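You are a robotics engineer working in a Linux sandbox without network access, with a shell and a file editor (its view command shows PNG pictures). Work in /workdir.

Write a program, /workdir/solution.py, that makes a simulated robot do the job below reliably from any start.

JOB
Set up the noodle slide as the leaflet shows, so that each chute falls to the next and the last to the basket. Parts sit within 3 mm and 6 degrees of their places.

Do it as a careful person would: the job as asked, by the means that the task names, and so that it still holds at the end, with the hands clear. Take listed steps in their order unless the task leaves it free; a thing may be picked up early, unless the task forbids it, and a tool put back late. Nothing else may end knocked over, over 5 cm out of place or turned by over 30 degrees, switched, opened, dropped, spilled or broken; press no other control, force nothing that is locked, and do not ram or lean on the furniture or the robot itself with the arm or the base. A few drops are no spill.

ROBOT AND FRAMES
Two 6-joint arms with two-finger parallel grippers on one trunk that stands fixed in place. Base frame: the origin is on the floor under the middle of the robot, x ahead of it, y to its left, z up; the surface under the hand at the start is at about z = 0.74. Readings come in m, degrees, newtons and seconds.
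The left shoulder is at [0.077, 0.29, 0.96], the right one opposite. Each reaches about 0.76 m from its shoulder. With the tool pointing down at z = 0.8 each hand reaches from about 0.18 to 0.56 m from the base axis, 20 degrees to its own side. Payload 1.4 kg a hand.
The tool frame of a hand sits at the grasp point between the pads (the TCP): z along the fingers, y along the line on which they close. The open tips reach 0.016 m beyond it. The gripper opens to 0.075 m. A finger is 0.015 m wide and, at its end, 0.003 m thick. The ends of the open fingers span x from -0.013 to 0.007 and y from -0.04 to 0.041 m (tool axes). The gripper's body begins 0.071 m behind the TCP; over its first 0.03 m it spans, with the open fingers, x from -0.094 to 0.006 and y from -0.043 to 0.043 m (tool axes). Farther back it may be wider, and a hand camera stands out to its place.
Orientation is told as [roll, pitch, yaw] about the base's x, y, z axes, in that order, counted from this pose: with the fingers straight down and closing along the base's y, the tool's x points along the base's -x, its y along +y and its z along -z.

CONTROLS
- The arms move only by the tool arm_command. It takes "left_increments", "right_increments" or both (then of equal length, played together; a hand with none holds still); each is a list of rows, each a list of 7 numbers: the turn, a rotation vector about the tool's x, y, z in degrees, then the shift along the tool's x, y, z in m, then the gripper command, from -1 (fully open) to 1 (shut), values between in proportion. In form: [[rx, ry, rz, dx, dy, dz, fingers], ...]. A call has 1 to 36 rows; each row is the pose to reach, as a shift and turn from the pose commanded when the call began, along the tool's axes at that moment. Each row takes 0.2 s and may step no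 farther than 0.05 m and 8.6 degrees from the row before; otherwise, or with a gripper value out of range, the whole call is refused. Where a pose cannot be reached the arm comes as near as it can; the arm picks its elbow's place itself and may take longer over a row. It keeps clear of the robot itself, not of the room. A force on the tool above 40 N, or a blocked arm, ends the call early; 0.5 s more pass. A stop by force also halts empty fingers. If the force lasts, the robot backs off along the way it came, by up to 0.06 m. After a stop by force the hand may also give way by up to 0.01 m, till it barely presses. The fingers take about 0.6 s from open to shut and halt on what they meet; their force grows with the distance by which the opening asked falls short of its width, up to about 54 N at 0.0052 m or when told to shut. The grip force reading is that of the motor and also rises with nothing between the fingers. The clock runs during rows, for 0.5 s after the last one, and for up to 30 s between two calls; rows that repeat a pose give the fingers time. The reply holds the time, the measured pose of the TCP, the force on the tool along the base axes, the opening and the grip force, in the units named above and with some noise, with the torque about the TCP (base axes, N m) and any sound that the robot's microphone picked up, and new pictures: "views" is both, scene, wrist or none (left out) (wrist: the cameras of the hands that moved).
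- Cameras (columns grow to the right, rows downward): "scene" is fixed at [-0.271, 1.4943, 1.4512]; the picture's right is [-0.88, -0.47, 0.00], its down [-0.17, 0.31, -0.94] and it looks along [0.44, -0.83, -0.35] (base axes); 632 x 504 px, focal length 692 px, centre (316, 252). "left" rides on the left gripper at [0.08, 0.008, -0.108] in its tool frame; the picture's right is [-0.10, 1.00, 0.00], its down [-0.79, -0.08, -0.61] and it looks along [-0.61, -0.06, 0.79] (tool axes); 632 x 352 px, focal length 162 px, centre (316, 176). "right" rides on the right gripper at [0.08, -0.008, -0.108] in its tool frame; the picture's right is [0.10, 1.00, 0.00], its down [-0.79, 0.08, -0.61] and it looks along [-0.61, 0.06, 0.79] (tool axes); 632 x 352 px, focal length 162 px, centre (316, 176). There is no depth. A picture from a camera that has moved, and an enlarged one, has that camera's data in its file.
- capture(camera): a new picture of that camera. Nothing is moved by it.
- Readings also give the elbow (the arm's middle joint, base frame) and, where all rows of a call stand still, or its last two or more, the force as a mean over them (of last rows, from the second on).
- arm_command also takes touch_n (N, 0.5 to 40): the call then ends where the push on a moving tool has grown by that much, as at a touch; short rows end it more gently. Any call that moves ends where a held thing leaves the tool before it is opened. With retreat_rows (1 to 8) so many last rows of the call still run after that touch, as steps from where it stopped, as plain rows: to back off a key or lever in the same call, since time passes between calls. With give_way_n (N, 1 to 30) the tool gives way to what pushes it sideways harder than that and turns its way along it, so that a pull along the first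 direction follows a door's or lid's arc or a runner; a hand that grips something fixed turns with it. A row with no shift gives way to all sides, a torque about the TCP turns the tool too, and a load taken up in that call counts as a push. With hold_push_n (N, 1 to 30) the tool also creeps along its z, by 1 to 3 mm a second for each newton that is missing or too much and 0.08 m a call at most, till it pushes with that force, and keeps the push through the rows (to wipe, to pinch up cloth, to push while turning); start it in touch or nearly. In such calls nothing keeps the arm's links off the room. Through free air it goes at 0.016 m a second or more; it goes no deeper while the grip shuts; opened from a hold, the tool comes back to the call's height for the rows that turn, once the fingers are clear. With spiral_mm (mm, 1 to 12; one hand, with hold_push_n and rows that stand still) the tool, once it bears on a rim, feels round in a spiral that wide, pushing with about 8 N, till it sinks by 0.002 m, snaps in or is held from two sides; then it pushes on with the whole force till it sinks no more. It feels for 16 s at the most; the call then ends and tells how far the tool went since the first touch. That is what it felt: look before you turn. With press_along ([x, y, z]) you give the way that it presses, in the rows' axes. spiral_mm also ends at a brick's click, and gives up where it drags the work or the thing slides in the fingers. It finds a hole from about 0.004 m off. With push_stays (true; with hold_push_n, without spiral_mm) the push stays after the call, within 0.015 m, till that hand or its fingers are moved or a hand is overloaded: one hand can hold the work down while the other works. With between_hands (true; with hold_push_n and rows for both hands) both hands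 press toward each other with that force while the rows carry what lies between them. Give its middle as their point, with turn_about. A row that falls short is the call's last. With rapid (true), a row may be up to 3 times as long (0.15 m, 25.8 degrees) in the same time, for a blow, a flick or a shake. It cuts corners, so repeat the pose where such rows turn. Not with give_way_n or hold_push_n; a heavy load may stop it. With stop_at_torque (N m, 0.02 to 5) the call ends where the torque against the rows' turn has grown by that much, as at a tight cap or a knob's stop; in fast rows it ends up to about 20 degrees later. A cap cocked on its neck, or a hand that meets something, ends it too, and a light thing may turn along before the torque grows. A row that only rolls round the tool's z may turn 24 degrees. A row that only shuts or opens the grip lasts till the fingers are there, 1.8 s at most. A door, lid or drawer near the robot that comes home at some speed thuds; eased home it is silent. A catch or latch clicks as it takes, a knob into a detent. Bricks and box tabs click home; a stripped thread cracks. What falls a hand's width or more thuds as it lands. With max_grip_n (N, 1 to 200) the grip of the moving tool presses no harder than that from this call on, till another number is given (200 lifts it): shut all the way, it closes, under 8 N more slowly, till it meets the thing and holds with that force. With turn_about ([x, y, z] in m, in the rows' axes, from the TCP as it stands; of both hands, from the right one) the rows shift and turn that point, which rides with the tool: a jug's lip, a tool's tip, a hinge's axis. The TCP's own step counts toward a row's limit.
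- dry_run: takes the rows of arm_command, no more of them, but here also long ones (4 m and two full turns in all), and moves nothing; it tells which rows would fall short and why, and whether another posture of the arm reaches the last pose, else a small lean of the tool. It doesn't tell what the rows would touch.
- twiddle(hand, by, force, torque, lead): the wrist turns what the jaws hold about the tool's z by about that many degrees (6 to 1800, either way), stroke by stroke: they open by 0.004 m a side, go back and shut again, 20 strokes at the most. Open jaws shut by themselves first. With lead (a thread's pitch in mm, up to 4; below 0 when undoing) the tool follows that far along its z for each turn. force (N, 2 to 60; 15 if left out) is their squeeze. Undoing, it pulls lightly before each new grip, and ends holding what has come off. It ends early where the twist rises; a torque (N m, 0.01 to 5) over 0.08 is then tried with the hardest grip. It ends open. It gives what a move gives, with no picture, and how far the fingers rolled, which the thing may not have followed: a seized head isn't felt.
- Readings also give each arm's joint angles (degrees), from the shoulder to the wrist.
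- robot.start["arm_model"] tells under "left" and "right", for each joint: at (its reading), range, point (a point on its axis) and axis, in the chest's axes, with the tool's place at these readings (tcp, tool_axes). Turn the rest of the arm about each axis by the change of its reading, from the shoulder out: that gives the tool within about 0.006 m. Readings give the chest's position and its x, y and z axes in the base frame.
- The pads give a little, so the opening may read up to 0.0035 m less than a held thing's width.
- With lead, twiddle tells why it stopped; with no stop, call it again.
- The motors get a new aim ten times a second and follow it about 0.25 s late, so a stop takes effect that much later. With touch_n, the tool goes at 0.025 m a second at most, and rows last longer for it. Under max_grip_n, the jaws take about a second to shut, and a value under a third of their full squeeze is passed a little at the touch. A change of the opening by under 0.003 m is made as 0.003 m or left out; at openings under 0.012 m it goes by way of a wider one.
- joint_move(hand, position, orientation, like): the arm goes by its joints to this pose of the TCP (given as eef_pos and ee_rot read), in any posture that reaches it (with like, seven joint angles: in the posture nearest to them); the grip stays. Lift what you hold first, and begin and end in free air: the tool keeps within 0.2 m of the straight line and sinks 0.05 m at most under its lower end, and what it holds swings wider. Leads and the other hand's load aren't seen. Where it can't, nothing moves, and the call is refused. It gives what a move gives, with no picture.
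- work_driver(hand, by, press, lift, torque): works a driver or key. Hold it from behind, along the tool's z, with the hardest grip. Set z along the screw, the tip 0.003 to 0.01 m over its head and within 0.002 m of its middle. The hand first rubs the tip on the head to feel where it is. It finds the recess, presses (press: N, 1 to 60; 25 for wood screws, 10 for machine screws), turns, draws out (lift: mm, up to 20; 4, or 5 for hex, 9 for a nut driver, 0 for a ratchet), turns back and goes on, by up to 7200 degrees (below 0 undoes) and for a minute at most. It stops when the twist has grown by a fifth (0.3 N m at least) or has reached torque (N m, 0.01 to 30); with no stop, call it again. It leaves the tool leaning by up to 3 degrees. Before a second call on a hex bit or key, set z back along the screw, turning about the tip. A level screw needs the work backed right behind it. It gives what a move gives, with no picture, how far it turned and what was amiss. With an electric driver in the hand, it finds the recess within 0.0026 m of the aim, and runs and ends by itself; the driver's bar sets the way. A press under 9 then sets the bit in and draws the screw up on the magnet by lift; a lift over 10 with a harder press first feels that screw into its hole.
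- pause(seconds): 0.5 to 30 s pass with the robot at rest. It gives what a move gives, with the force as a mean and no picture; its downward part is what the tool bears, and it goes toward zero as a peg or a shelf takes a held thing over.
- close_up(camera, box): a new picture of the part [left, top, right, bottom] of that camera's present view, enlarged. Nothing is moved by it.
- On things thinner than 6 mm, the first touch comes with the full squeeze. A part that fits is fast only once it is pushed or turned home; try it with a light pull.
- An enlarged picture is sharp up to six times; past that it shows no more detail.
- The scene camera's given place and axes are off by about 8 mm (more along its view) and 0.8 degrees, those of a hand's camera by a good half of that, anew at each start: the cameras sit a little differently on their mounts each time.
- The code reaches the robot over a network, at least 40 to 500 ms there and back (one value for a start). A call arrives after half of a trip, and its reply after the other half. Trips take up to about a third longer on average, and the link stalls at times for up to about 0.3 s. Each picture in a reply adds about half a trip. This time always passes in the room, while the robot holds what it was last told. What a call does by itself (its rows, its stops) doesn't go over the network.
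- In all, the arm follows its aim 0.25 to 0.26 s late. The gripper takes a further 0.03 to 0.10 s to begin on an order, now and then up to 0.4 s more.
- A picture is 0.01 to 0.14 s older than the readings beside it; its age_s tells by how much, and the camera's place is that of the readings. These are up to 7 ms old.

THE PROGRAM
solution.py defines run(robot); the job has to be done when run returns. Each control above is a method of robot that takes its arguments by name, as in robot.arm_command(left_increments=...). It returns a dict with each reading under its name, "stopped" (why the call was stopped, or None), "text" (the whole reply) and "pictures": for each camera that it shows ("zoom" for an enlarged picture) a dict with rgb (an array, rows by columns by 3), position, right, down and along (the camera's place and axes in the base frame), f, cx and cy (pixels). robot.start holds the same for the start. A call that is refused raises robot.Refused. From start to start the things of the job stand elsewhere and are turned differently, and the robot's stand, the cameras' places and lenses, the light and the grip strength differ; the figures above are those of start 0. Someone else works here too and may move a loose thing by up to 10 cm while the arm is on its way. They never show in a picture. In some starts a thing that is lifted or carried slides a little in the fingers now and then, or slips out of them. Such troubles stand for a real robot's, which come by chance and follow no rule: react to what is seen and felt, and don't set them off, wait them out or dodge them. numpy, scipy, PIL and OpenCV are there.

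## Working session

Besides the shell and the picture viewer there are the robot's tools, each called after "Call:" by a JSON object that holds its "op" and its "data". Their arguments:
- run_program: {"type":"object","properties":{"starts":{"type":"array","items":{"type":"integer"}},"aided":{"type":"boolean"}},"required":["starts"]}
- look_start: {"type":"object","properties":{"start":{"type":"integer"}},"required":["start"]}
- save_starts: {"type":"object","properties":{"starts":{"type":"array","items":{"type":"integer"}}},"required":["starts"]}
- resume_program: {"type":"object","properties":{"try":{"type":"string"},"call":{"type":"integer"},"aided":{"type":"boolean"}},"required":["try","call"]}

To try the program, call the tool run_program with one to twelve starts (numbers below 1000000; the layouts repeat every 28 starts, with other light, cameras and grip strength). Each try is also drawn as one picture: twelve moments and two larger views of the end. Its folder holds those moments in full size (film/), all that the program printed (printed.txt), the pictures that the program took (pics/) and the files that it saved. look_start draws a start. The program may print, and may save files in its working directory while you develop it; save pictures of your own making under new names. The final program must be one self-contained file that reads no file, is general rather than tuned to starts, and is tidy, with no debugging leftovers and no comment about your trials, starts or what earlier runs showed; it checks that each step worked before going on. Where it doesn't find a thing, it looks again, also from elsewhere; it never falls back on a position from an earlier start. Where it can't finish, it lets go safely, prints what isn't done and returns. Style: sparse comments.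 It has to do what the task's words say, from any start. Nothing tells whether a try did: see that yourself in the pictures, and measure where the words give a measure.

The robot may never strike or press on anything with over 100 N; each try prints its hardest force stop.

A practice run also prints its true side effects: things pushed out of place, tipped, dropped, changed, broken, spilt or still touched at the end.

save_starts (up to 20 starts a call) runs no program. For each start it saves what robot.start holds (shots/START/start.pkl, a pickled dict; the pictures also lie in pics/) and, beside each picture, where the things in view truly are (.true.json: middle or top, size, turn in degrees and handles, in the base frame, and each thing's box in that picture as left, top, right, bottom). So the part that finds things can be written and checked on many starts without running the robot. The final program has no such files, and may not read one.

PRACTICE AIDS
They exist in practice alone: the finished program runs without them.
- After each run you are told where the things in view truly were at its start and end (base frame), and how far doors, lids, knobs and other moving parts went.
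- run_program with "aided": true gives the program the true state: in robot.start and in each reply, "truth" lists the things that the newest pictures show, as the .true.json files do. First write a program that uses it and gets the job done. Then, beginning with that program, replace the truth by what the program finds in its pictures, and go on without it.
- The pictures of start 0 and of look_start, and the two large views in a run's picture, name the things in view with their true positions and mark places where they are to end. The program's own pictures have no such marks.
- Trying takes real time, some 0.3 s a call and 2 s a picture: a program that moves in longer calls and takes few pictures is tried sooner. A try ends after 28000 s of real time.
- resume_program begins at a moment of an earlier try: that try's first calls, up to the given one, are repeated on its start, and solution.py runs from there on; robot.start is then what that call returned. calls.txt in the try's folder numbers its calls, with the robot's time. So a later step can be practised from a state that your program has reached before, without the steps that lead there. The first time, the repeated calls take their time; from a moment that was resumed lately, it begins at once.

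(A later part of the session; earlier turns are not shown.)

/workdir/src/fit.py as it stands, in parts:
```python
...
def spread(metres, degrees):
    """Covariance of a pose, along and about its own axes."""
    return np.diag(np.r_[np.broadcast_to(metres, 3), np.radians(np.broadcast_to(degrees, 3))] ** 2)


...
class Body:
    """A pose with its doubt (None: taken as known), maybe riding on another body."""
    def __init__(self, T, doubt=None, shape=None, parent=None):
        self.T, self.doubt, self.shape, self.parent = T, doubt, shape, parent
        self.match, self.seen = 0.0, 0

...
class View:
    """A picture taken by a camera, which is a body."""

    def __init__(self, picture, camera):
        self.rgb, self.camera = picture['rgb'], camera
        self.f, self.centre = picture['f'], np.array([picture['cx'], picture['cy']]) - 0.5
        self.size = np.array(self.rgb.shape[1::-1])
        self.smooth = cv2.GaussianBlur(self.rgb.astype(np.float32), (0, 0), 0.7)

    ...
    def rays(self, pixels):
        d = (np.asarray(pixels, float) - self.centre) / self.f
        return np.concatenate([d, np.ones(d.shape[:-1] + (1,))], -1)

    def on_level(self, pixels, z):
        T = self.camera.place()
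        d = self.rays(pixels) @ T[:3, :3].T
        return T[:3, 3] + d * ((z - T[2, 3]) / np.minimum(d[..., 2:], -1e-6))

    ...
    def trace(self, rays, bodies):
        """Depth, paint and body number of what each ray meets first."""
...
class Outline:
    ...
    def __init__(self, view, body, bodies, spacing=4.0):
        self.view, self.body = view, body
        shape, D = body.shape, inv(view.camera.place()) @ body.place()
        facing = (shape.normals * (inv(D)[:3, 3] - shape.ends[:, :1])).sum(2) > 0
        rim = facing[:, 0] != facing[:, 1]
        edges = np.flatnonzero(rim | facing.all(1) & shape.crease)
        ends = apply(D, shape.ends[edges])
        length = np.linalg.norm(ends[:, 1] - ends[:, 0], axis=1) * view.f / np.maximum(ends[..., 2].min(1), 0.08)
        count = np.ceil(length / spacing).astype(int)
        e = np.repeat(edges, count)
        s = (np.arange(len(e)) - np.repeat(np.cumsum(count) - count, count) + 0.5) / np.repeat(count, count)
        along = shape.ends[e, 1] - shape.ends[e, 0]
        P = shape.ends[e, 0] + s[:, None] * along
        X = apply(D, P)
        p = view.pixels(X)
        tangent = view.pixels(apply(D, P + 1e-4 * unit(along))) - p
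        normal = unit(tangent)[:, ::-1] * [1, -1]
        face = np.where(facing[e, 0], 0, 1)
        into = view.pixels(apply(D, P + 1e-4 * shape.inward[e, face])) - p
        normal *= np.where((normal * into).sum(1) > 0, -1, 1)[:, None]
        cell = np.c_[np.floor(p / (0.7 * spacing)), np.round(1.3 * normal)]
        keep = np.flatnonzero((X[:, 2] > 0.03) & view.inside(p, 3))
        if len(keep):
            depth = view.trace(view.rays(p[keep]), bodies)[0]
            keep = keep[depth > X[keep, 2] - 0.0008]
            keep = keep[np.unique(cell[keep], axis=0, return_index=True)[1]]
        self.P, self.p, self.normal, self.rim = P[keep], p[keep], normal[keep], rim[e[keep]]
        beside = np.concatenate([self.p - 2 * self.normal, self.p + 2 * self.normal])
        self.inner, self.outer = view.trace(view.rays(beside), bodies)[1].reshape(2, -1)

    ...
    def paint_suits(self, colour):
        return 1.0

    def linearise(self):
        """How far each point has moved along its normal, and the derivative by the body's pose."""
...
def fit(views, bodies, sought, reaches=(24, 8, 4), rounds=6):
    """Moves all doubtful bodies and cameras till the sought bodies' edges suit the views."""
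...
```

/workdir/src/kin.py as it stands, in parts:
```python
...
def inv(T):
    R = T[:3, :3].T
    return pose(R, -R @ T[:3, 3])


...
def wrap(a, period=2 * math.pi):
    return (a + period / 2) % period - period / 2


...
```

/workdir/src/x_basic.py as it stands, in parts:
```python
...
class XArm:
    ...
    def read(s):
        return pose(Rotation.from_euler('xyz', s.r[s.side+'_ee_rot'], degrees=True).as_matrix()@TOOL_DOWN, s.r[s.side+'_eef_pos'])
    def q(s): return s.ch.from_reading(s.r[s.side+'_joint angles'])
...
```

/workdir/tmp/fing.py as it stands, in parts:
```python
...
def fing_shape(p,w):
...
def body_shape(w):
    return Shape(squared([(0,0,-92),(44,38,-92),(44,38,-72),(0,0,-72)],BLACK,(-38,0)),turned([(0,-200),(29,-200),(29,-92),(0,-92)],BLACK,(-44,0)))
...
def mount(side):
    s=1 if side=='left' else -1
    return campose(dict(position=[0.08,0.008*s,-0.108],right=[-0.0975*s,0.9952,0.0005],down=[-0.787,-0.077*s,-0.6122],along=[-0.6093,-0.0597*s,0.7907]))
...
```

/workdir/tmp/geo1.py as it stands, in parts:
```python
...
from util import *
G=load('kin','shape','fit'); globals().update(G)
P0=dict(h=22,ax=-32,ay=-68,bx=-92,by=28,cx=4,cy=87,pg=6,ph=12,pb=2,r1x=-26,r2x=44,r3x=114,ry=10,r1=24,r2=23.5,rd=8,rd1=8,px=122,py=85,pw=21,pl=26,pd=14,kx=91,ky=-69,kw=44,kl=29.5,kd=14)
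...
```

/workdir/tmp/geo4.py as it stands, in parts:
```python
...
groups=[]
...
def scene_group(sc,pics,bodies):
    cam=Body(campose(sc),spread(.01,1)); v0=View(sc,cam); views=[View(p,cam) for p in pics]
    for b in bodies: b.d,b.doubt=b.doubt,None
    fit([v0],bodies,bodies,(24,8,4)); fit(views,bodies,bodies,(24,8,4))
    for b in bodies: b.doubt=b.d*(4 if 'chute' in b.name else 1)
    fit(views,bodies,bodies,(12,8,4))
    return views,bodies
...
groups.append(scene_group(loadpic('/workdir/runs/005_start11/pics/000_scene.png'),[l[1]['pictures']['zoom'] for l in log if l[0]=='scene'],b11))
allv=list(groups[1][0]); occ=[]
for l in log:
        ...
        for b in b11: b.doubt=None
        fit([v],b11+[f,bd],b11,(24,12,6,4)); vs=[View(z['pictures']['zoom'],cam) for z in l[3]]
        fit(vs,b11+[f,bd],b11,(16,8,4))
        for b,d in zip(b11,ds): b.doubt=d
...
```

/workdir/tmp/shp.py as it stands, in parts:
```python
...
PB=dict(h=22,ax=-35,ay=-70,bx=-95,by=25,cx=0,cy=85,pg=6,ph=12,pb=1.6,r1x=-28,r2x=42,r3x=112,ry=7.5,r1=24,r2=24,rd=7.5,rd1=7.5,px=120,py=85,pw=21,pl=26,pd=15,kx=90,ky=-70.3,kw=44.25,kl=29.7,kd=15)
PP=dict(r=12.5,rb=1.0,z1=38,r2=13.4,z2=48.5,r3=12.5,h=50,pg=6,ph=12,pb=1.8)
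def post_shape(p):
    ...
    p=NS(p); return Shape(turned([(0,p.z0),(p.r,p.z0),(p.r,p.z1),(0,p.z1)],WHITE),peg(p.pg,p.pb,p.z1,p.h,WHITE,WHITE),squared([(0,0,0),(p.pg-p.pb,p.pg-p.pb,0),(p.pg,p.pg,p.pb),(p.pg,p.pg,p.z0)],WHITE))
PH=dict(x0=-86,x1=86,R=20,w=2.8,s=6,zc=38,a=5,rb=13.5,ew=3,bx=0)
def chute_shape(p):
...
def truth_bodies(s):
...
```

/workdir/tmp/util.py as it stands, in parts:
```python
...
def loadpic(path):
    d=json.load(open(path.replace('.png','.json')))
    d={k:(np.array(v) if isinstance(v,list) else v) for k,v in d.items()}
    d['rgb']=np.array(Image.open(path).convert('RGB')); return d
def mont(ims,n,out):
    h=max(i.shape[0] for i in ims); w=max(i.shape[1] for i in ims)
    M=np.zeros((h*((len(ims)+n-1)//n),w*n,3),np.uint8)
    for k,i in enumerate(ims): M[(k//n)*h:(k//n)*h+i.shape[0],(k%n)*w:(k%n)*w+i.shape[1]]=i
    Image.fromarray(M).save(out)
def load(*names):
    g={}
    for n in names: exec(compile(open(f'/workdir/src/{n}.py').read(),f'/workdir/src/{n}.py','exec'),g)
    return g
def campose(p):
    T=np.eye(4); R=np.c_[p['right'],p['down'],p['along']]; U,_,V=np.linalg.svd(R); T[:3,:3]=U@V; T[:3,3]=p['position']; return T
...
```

View /workdir/tmp/a.png

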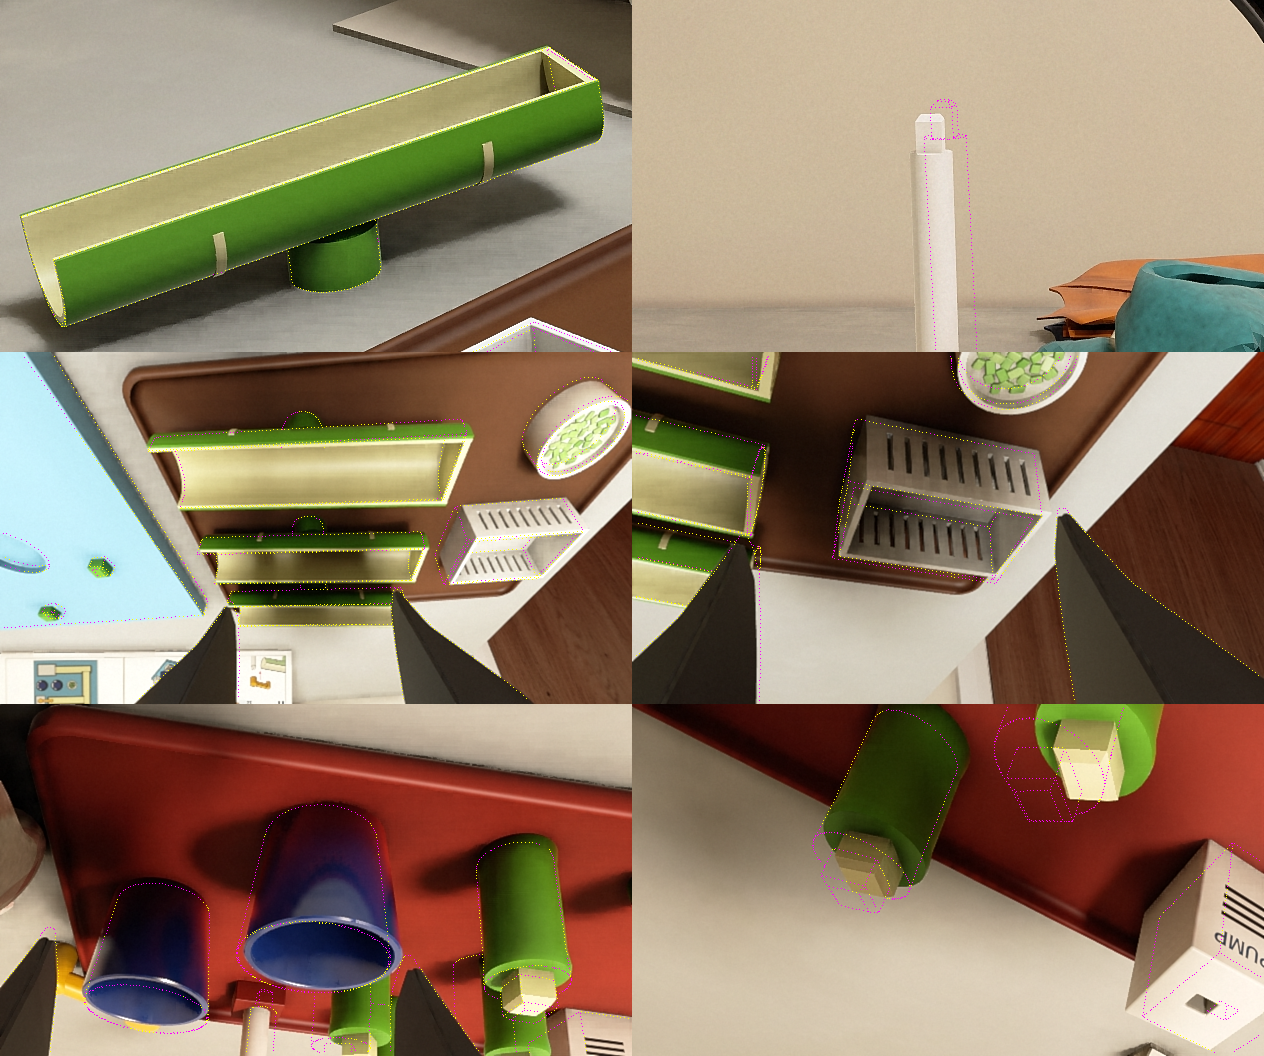

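```bash
cd /workdir/tmp; cat > chk.py <<'EOF'
from shp import *
log=pickle.load(open(glob.glob('/workdir/runs/005*/log2.pkl')[0],'rb'))
for l in log:
    if l[0] in('chute','parts'):
        p=l[2]['pictures'][l[1]]
        for zz in l[3][:3]:
            z=zz['pictures']['zoom']; k=z['f']/p['f']
            # zoom px -> full px
            A=np.float32([[1/k,0,(p['cx']-.5)-(z['cx']-.5)/k],[0,1/k,(p['cy']-.5)-(z['cy']-.5)/k]])
            g=cv2.GaussianBlur(cv2.cvtColor(z['rgb'],cv2.COLOR_RGB2GRAY).astype(np.float32),(0,0),k*0.8); f=cv2.GaussianBlur(cv2.cvtColor(p['rgb'],cv2.COLOR_RGB2GRAY).astype(np.float32),(0,0),0.5)
            c,W=cv2.findTransformECC(g,f,A.copy(),cv2.MOTION_AFFINE,(3,100,1e-6),None,1)
            ctr=np.array([316,176,1]); print(l[1],round(k,2),(A@ctr).round(0),'shift',((W-A)@ctr).round(2),'scale',(np.diag(W)*k).round(4),round(c,3), (z['position']-p['position']).round(4), z['age_s'],p['age_s'])
EOF
python3 chk.py
```

```text
left 1.8 [318. 116.] shift [0.11 0.59] scale [0.9966 0.9953] 0.994 [ 0.      0.0002 -0.0001] 0.105 0.111
left 3.51 [424. 133.] shift [-0.46  1.19] scale [0.9896 0.9916] 0.992 [ 0.0001  0.0003 -0.0002] 0.111 0.111
left 4.97 [457.  75.] shift [-0.73  2.26] scale [0.984  0.9914] 0.989 [ 0.0001  0.0004 -0.0003] 0.094 0.111
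left 1.8 [314. 162.] shift [-0.47  0.35] scale [0.9998 0.9977] 0.995 [0.     0.     0.0001] 0.109 0.093
left 3.48 [380.  50.] shift [-0.39  0.94] scale [0.991  0.9993] 0.988 [0.0001 0.     0.0001] 0.122 0.093
left 5.01 [295.  35.] shift [-0.01  0.04] scale [1.0051 1.0104] 0.985 [0.0001 0.     0.0001] 0.105 0.093
left 1.8 [327. 160.] shift [0.37 0.22] scale [1.0006 0.998 ] 0.994 [0.0004 0.     0.0001] 0.107 0.124
left 3.48 [335. 210.] shift [0.55 0.25] scale [1.003  0.9988] 0.987 [ 0.0005 -0.0001  0.0001] 0.124 0.124
left 4.97 [368. 200.] shift [0.52 0.26] scale [0.9855 0.9911] 0.99 [ 0.0006 -0.0001  0.0001] 0.117 0.124
left 1.8 [213. 110.] shift [-0.69 -0.26] scale [1.0034 1.0036] 0.995 [-0.0003  0.      0.0002] 0.099 0.116
left 3.48 [329. 155.] shift [-0.28  0.48] scale [0.9971 1.0001] 0.993 [-0.0004  0.0001  0.0001] 0.092 0.116
left 5.01 [351. 112.] shift [-0.44  0.85] scale [1.0004 0.9985] 0.993 [-0.0003  0.0002  0.0001] 0.109 0.116
left 1.8 [281. 147.] shift [0.56 1.54] scale [0.9942 0.9818] 0.993 [ 0.0006  0.0002 -0.0002] 0.116 0.099
left 3.48 [382. 148.] shift [0.06 2.06] scale [0.996 0.968] 0.992 [ 0.0007  0.0002 -0.0003] 0.099 0.099
left 5.01 [404. 118.] shift [-0.66  3.29] scale [0.9894 0.983 ] 0.99 [ 0.0008  0.0002 -0.0004] 0.115 0.099
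right 4.0 [337. 146.] shift [-1.51  2.73] scale [0.9896 0.9721] 0.988 [ 0.001  -0.0003 -0.0003] 0.109 0.116
right 4.0 [426. 157.] shift [-3.71  2.79] scale [0.9734 0.9697] 0.984 [ 0.001  -0.0003 -0.0003] 0.115 0.116
right 4.96 [402. 186.] shift [-1.87  1.96] scale [0.9727 0.9657] 0.977 [ 0.0009 -0.0005 -0.0003] 0.108 0.116
right 4.0 [218. 114.] shift [-1.21 -0.55] scale [1.0038 1.0006] 0.992 [-0.0003  0.      0.0002] 0.108 0.091
right 4.0 [313. 127.] shift [-0.93 -0.42] scale [0.9983 0.9986] 0.987 [-0.0003  0.0004 -0.0001] 0.101 0.091
right 4.97 [330. 167.] shift [-0.85 -0.84] scale [0.9941 0.9959] 0.982 [-0.0003  0.0005 -0.0002] 0.107 0.091
right 4.0 [81. 44.] shift [ 1.15 -0.98] scale [0.9865 0.9897] 0.998 [-0.0004 -0.0002  0.0001] 0.117 0.1
right 4.0 [351.  44.] shift [ 1.6  -3.27] scale [1.0178 1.0214] 0.991 [-0.0005 -0.0003  0.0001] 0.1 0.1
right 4.96 [308. 123.] shift [ 1.31 -1.47] scale [1.0029 1.0067] 0.991 [-0.0005 -0.0004  0.0002] 0.093 0.1
right 4.0 [189.  86.] shift [-1.92 -1.35] scale [1.0163 1.0114] 0.979 [-0.0001  0.0004 -0.0004] 0.101 0.118
right 4.0 [267.  44.] shift [-0.84 -1.42] scale [1.0141 1.0135] 0.994 [ 0.      0.0004 -0.0005] 0.118 0.118
right 5.01 [358. 122.] shift [-1.25 -0.47] scale [0.9982 0.9996] 0.992 [ 0.      0.0004 -0.0005] 0.101 0.118
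right 4.0 [289.  61.] shift [0.56 1.41] scale [0.993  0.9975] 0.965 [ 0.     -0.0005 -0.0004] 0.101 0.094
right 4.0 [399.  72.] shift [0.73 0.85] scale [1.0068 0.9981] 0.983 [ 0.0001 -0.0008 -0.0004] 0.117 0.094
right 4.96 [384. 140.] shift [1.54 0.4 ] scale [1.0076 0.9994] 0.987 [ 0.0002 -0.0008 -0.0003] 0.11 0.094
```

```bash
cd /workdir/tmp; cat > chk.py <<'EOF'
from shp import *
log=pickle.load(open(glob.glob('/workdir/runs/005*/log2.pkl')[0],'rb'))
def cmp(p,z):
    k=z['f']/p['f']
    A=np.float32([[1/k,0,(p['cx']-.5)-(z['cx']-.5)/k],[0,1/k,(p['cy']-.5)-(z['cy']-.5)/k]])
    g=cv2.GaussianBlur(cv2.cvtColor(z['rgb'],cv2.COLOR_RGB2GRAY).astype(np.float32),(0,0),k*0.8); f=cv2.GaussianBlur(cv2.cvtColor(p['rgb'],cv2.COLOR_RGB2GRAY).astype(np.float32),(0,0),0.5)
    c,W=cv2.findTransformECC(g,f,A.copy(),cv2.MOTION_AFFINE,(3,100,1e-6),None,1)
    ctr=np.array([316,z['rgb'].shape[0]/2,1]); print(round(k,2),(A@ctr).round(0),'shift',((W-A)@ctr).round(2),'scale',(np.diag(W)*k).round(4),round(c,3))
cmp(loadpic('/workdir/runs/002_start0/pics/000_right.png'),loadpic('/workdir/runs/002_start0/pics/007_zoom.png'))
for l in log:
    if l[0]=='grip' and l[3]: cmp(l[1]['pictures']['left'],l[3]['pictures']['zoom'])
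for f in sorted(glob.glob('/workdir/runs/003_start7/pics/*_zoom.png'))[::3]: cmp(loadpic('/workdir/runs/003_start7/pics/000_scene.png'),loadpic(f))
EOF
python3 chk.py
```

```text
2.93 [420. 290.] shift [-0.06 -0.01] scale [1.001  0.9978] 0.992
3.14 [316. 176.] shift [-0.02  0.12] scale [1.0002 0.9993] 0.994
3.14 [316. 176.] shift [-0.05  0.24] scale [1.0016 1.0039] 0.996
3.14 [316. 176.] shift [-0.02  0.33] scale [1.0002 1.0045] 0.996
3.14 [316. 176.] shift [-0.04  0.11] scale [0.9992 0.999 ] 0.994
6.0 [162. 152.] shift [0.02 0.  ] scale [0.9998 1.0006] 0.964
6.0 [178. 217.] shift [-0.01  0.04] scale [1.0002 0.9984] 0.974
6.0 [194. 282.] shift [-0.03  0.04] scale [1.0005 1.0023] 0.989
3.72 [ 95. 345.] shift [ 0.1  -0.03] scale [0.9994 1.0015] 0.986
3.33 [155. 428.] shift [-0. -0.] scale [1.0004 0.9991] 0.986
```

```bash
cd /workdir/tmp; cat > col.py <<'EOF'
from fing import *
PFf=pickle.load(open('PF.pkl','rb')); FS=fing_shape(PFf,75); Bd=body_shape(75)
data=[]
for s in range(14):
    st=pickle.load(open(f'/workdir/shots/{s}/start.pkl','rb')); bodies=truth_bodies(s)
    if s==13: bodies=[b for b in bodies if not(b.name=='bamboo chute' and b.T[0,3]>.65)]
    for b in bodies: b.doubt=None
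    for c in ('scene','left','right'):
        p=st['pictures'][c]; cam=Body(campose(p),spread(.008,1 if c=='scene' else 2.5)); v=View(p,cam); occ=[]
        if c!='scene':
            f=Body(inv(mount(c)),None,FS,cam); occ=[f,Body(np.eye(4),None,Bd,f)]
        fit([v],bodies+occ,bodies,(16,8,4))
        m=np.sum([b.match*b.seen for b in bodies])/np.sum([b.seen for b in bodies])
        h,w=v.rgb.shape[:2]; px=np.mgrid[:h,:w][::-1].reshape(2,-1).T
        d,paint,which=v.trace(v.rays(px),bodies+occ); paint=paint.reshape(h,w)
        P=v.on_level(px,0.74); base=[b for b in bodies if 'base' in b.name][0].T[:3,3]
        tab=(paint.ravel()==0)&(P[:,0]>base[0]-.16)&(P[:,0]<base[0]+.16)&(abs(P[:,1]-base[1])<.5)
        rgb=v.rgb.astype(float); L=np.log(rgb+8); ab=np.dstack([L[...,0]-L[...,1],L[...,2]-L[...,1]])
        t=tab.reshape(h,w)&(np.abs(ab).max(2)<.35)&(rgb.mean(2)>90)
        wb=np.median(ab[t],0); lum=np.median(rgb[t].mean(1))
        print(s,c,round(m,2),wb.round(3),lum.round())
        if m<.6: continue
        for k in (GREEN,CREAM,WHITE,BLUE,NAVY,BLACK):
            mk=cv2.erode((paint==k).astype(np.uint8),np.ones((3,3)))>0
            data.append((k,ab[mk]-wb,rgb[mk].mean(1)/lum))
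        data.append((OTHER,ab[tab.reshape(h,w)]-wb,rgb[tab.reshape(h,w)].mean(1)/lum))
pickle.dump(data,open('col.pkl','wb'))
cols={OTHER:(128,128,128),GREEN:(0,200,0),CREAM:(255,200,0),WHITE:(255,0,0),BLUE:(0,200,255),NAVY:(0,0,255),BLACK:(200,0,200)}
ims=[]
for rng_,S in ((1.8,200),(0.5,720)):
  im=np.full((720,720,3),255,np.uint8)
  for g in np.arange(-2,2.01,.5 if S==200 else .1):
    x=int(360+g*S); cv2.line(im,(x,0),(x,720),(200,200,200)); cv2.line(im,(0,x),(720,x),(200,200,200))
  for kk in (OTHER,BLACK,GREEN,BLUE,NAVY,CREAM,WHITE):
    for k,ab,l in data:
        if k!=kk or not len(ab): continue
        i=np.random.choice(len(ab),min(len(ab),400 if k==OTHER else 120),replace=False); q=np.clip(360+ab[i]*[S,-S],0,719).astype(int); im[q[:,1],q[:,0]]=cols[k]
  ims.append(im)
mont(ims,2,'a.png')
for kk in cols: 
    l=np.concatenate([d[2] for d in data if d[0]==kk]); print(kk,np.percentile(l,[2,10,50,90,98]).round(2))
EOF
python3 col.py | paste - - - | cut -c1-200
```

```text
0 scene 0.91 [ 0.076 -0.111] 176.0	0 left 0.77 [ 0.066 -0.114] 178.0	0 right 0.89 [ 0.019 -0.056] 194.0
1 scene 0.93 [-0.007 -0.059] 207.0	1 left 0.96 [ 0.041 -0.039] 178.0	1 right 0.91 [ 0.009 -0.026] 209.0
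2 scene 0.97 [ 0.04  -0.074] 186.0	2 left 0.64 [ 0.009 -0.04 ] 218.0	2 right 0.77 [-0.005 -0.041] 190.0
3 scene 0.97 [ 0.011 -0.02 ] 168.0	3 left 0.62 [ 0.049 -0.102] 170.0	3 right 0.9 [ 0.01  -0.093] 187.0
4 scene 0.7 [ 0.016 -0.074] 179.0	4 left 0.94 [ 0.008 -0.082] 200.0	4 right 0.87 [ 0.004 -0.071] 214.0
5 scene 0.96 [ 0.04 -0.1 ] 181.0	5 left 0.66 [ 0.006 -0.078] 167.0	5 right 0.6 [ 0.01  -0.073] 188.0
6 scene 0.82 [ 0.075 -0.106] 138.0	6 left 0.64 [ 0.058 -0.069] 172.0	6 right 0.91 [ 0.139 -0.129] 146.0
7 scene 0.73 [ 0.026 -0.064] 160.0	7 left 0.79 [ 0.    -0.055] 190.0	7 right 0.88 [ 0.044 -0.069] 193.0
8 scene 0.58 [ 0.01  -0.074] 180.0	8 left 0.63 [ 0.018 -0.069] 223.0	8 right 0.88 [-0.011 -0.037] 183.0
9 scene 0.91 [-0.01  0.  ] 164.0	9 left 0.69 [-0.019 -0.011] 181.0	9 right 0.51 [ 0.022 -0.032] 170.0
10 scene 0.92 [-0.033 -0.043] 187.0	10 left 0.89 [-0.004 -0.063] 189.0	10 right 0.87 [-0.026 -0.046] 198.0
11 scene 0.95 [ 0.062 -0.095] 179.0	11 left 0.66 [ 0.024 -0.063] 215.0	11 right 0.61 [ 0.052 -0.096] 220.0
12 scene 0.92 [ 0.059 -0.101] 158.0	12 left 0.62 [ 0.015 -0.074] 184.0	12 right 0.88 [ 0.028 -0.057] 170.0
13 scene 0.57 [ 0.004 -0.044] 173.0	13 left 0.7 [ 0.047 -0.069] 209.0	13 right 0.73 [ 0.016 -0.046] 232.0
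0 [0.08 0.23 0.74 1.1  1.2 ]	1 [0.06 0.15 0.35 0.55 0.99]	2 [0.26 0.51 0.93 1.12 1.3 ]
3 [0.16 0.4  0.9  1.23 1.43]	4 [0.25 0.46 0.88 1.11 1.22]	5 [0.02 0.05 0.2  0.51 1.  ]
9 [0.04 0.12 0.27 0.89 1.22]		
```

View /workdir/tmp/a.png

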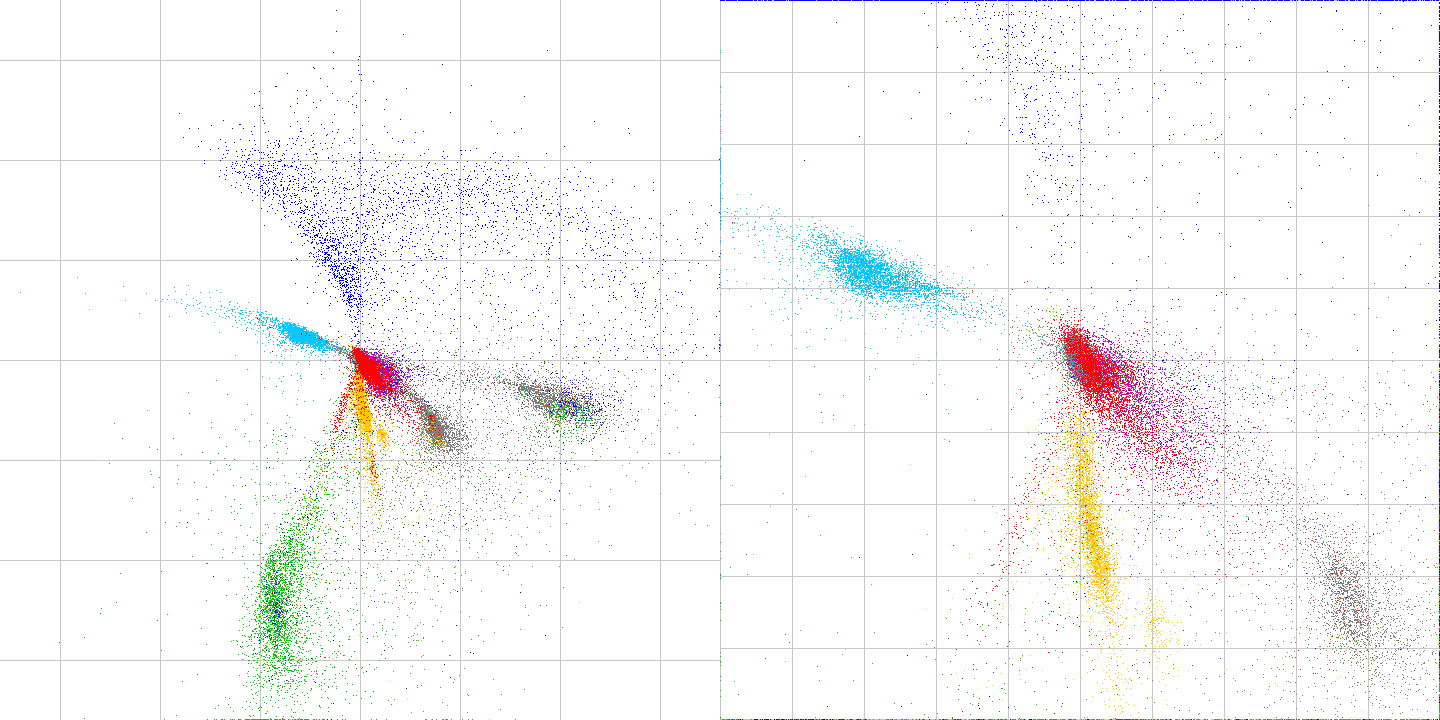

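```bash
cd /workdir; cat > src/colour.py <<'EOF'


# ----------------------------------------------------------------- colours

def ramp(x, zero, one):
    return np.clip((x - zero) / (one - zero), 0, 1)


def chroma(rgb):
    level = np.log(np.asarray(rgb, np.float32) + 8)
    return level[..., ::2] - level[..., 1:2]


def grey_of(rgb):
    """The camera's colour cast, from the pale things in a whole picture."""
    c = chroma(rgb[::3, ::3]).reshape(-1, 2)
    pale = (np.abs(c).max(1) < 0.25) & (rgb[::3, ::3].mean(2).ravel() > 110)
    if pale.sum() < 200:
        return np.array([0.02, -0.06], np.float32)
    c = c[pale]
    return np.median(c[c[:, 1] > np.percentile(c[:, 1], 50)], 0)


def likeness(rgb, grey):
    """How much each colour looks like each paint, from 0 to 1; the paint is the last axis."""
    c = chroma(rgb) - grey
    hue, depth = np.degrees(np.arctan2(c[..., 1], c[..., 0])), np.hypot(c[..., 0], c[..., 1])
    light = np.asarray(rgb, np.float32).mean(-1)

    def near(middle, half, soft=8):
        return ramp(np.abs(wrap(hue - middle, 360)), half + soft, half)

    out = np.zeros(hue.shape + (10,), np.float32)
    out[..., GREEN] = near(-118, 21, 6) * ramp(depth, 0.15, 0.35)
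    out[..., CREAM] = near(-80, 17) * ramp(depth, 0.03, 0.10) * ramp(depth, 1.1, 0.8) * ramp(light, 25, 50)
    out[..., WHITE] = np.maximum(ramp(depth, 0.2, 0.1), near(-30, 28) * ramp(depth, 0.42, 0.3)) * ramp(light, 45, 85)
    out[..., BLUE] = near(168, 26) * ramp(depth, 0.05, 0.14) * ramp(light, 8, 20)
    out[..., NAVY] = near(72, 60) * ramp(depth, 0.12, 0.3)
    out[..., YELLOW] = near(-74, 12) * ramp(depth, 0.65, 0.95) * ramp(light, 25, 50)
    out[..., RED] = near(-12, 11) * ramp(depth, 0.35, 0.6)
    out[..., BROWN] = near(-42, 12) * ramp(depth, 0.2, 0.35) * ramp(light, 150, 110)
    out[..., BLACK] = ramp(depth, 0.4, 0.25) * ramp(light, 125, 85)
    return out
EOF
python3 - <<'EOF'
s=open('src/fit.py').read()
s=s.replace('''    def __init__(self, picture, camera):
        self.rgb, self.camera = picture['rgb'], camera
''','''    def __init__(self, picture, camera, grey=None):
        self.rgb, self.camera = picture['rgb'], camera
        self.grey = grey_of(self.rgb) if grey is None else grey
''')
s=s.replace('''        return 1.0

''','''        like, rows = likeness(colour, self.view.grey), np.arange(len(colour))
        inner, outer = self.inner[:, None], self.outer[:, None]
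        within = np.where(inner == OTHER, 0.5, like[rows, 1:-5, self.inner])
        foreign = 1 - like[rows, 5:-1, self.inner] * np.where(np.isin(inner, (WHITE, CREAM, BLACK)), 0.5, 1)
        beyond = np.where(outer == OTHER, foreign, like[rows, 5:-1, self.outer])
        return (0.03 + 0.97 * within) * (0.15 + 0.85 * beyond)

''')
s=s.replace('''        self.P, self.p, self.normal, self.rim = P[keep], p[keep], normal[keep], rim[e[keep]]
''','''        faint = ~rim[e] & (shape.sides[e, 0] == shape.sides[e, 1])
        if len(keep):
            i, j = keep[spatial.cKDTree(p[keep]).query_pairs(4.5, output_type='ndarray')].T
            gap = np.abs(((p[i] - p[j]) * normal[i]).sum(1))
            crowded = (np.abs((normal[i] * normal[j]).sum(1)) > 0.9) & (gap > 0.6) & (gap < 3.2)
            keep = keep[~(faint[keep] & np.isin(keep, np.r_[i[crowded], j[crowded]]))]
        self.P, self.p, self.normal, self.rim = P[keep], p[keep], normal[keep], rim[e[keep]]
''')
open('src/fit.py','w').write(s)
s=open('tmp/geo1.py').read()
s=s.replace("load('kin','shape','fit')","load('kin','shape','colour','fit')")
open('tmp/geo1.py','w').write(s)
s=open('tmp/geo4.py').read()
s=s.replace("views=[View(p,cam) for p in pics]","views=[View(p,cam,v0.grey) for p in pics]").replace("View(z['pictures']['zoom'],cam)","View(z['pictures']['zoom'],cam,v.grey)")
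s=s.replace("fit(vs,b11+[f,bd],b11,(16,8,4))","fit(vs,b11+[f,bd],b11,(30,16,8,4)); f.doubt=spread(.002,.3); d,cam.doubt=cam.doubt,None; fit(vs,b11+[f,bd],[f],(12,6,4)); cam.doubt=d; f.doubt=None")
s=s.replace("allv=list","fit(groups[1][0],b11,b11,(24,8,4))\nfor b in b11: b.doubt=b.d\nallv=list")
open('tmp/geo4.py','w').write(s)
s=open('tmp/shp.py').read()
s=s.replace("PH=dict(x0=-86,x1=86,R=20,w=2.8,s=6,zc=38,a=5,","PH=dict(x0=-85,x1=85,R=19.5,w=2.8,s=9,zc=34.6,a=4.7,")
s=s.replace("PP=dict(r=12.5,","PP=dict(r=12.9,")
open('tmp/shp.py','w').write(s)
EOF
cd tmp; python3 geo4.py | awk 'NR<=10 || (NR-11)%4==0 || (NR-11)%4==3'
```

```text
left [-12.8  -6.2   7.2  -3.8   3.3   0.3] [0.31 0.72 0.84 0.5  0.74 0.18]
left [-8.9 -0.1  6.2  0.2  3.3  2.5] [0.82 0.47 0.64 0.58 0.4  1.  ]
left [ 2.7  0.2  7.8 -1.2 -1.3 -3.2] [0.99 0.39 0.53 0.5  0.59 0.59]
left [-3.7 -6.5  3.  -3.8  1.9 -0.4] [0.39 0.54 0.48 0.46 0.38 0.49]
left [-2.1 -1.3  1.3 -3.5  1.6  0.6] [0.48 0.65 0.76 0.83 0.71 0.7 ]
right [-0.1 -7.1  5.1 -0.5 -0.  -2.6] [0.58 0.34 0.79 0.38 0.34 0.34 0.53 0.69 0.42 0.24 0.53]
right [-0.6 -7.   6.4 -0.7  0.3 -2.8] [0.59 0.41 0.62 0.6  0.25 0.45 0.32 0.24 0.5  0.36 0.61]
right [ 1.7 -5.5  6.6  0.2  0.4 -3.8] [0.51 0.27 0.17 0.53 0.36 0.42 0.17 0.44]
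right [ -2.  -10.7   5.1  -1.8   0.8  -2. ] [0.53 0.38 0.44 0.27 0.29 0.23 0.35 0.44 0.2  0.18 0.64]
right [ 0.  -6.6  5.  -0.5  0.4 -3. ] [0.48 0.26 0.46 0.21 0.27 0.11 0.32 0.23 0.29 0.26 0.57]
post piece
rms 1.056 r=13.05(0.01) rb=0.51(0.11) z1=38.79(0.34) r2=13.77(0.02) z2=49.25(0.14) r3=13.58(0.01) h=50.31(0.07) pg=6.13(0.01) ph=11.52(0.02) pb=1.61(0.01)
dipping cup
rms 0.947 r0=20.13(0.04) r1=26.27(0.03) h=49.82(0.05) w=1.97(0.02)
spring onion dish
rms 1.028 r0=22.17(0.05) r1=22.13(0.02) h=23.14(0.06) w=2.45(0.02) f=16.31(0.07)
water pump
rms 1.124 a=20.02(0.03) b=24.64(0.03) h=48.84(0.05) s=3.18(0.06) ox=-0.97(0.08) oy=0.85(0.09)
noodle basket
rms 0.973 a=41.97(0.04) b=27.97(0.03) h=36.33(0.04) w=2.31(0.02)
riser pipeTraceback (most recent call last):
  File "/workdir/tmp/geo4.py", line 43, in <module>
    for reach in (8,5,4): P=fit_shape(gs,fn,P,keys,reach=reach,iters=3,prior=.5)
                            ~~~~~~~~~^^^^^^^^^^^^^^^^^^^^^^^^^^^^^^^^^^^^^^^^^^^
  File "/workdir/tmp/geo1.py", line 33, in fit_shape
    Js=np.array([(((d.ends[e,0]*(1-s)+d.ends[e,1]*s)-o.P)*J[:,:3]).sum(1)/0.01 for d in dS]).T
                    ~~~~~~^^^^^
IndexError: index 202 is out of bounds for axis 0 with size 196
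```

View /workdir/tmp/a.png

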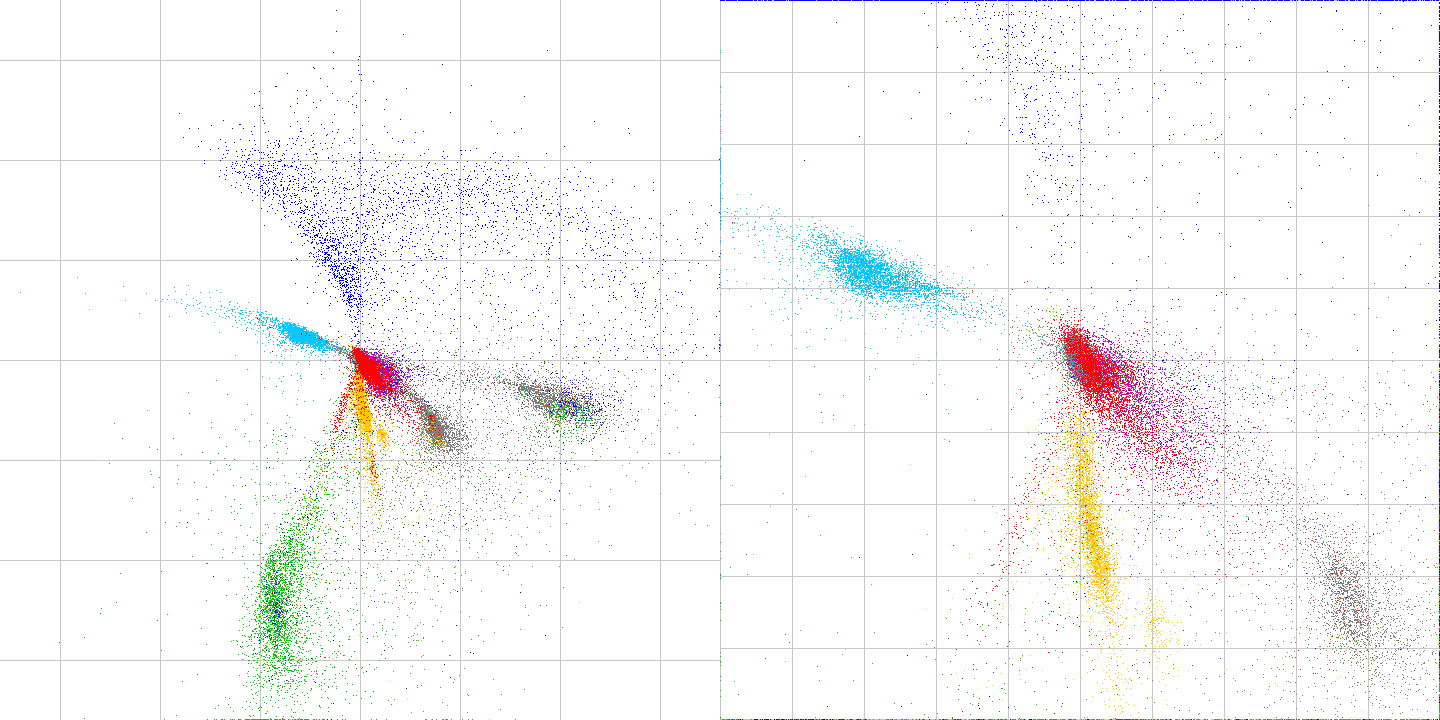

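```bash
cd /workdir; ls; wc -l src/*.py tmp/*.py; ls runs
```

```text
pics
runs
shots
solution.py
src
start0
tmp
   43 src/colour.py
  209 src/fit.py
  155 src/kin.py
   85 src/shape.py
   30 src/x1.py
   23 src/x2.py
   32 src/x_basic.py
   20 tmp/cal1.py
   12 tmp/chk.py
   41 tmp/col.py
   48 tmp/fing.py
   61 tmp/geo1.py
   24 tmp/geo2.py
    7 tmp/geo3.py
   47 tmp/geo4.py
   10 tmp/mont.py
   48 tmp/shp.py
   30 tmp/util.py
  925 total
002_start0
003_start7
004_start0
005_start11
```

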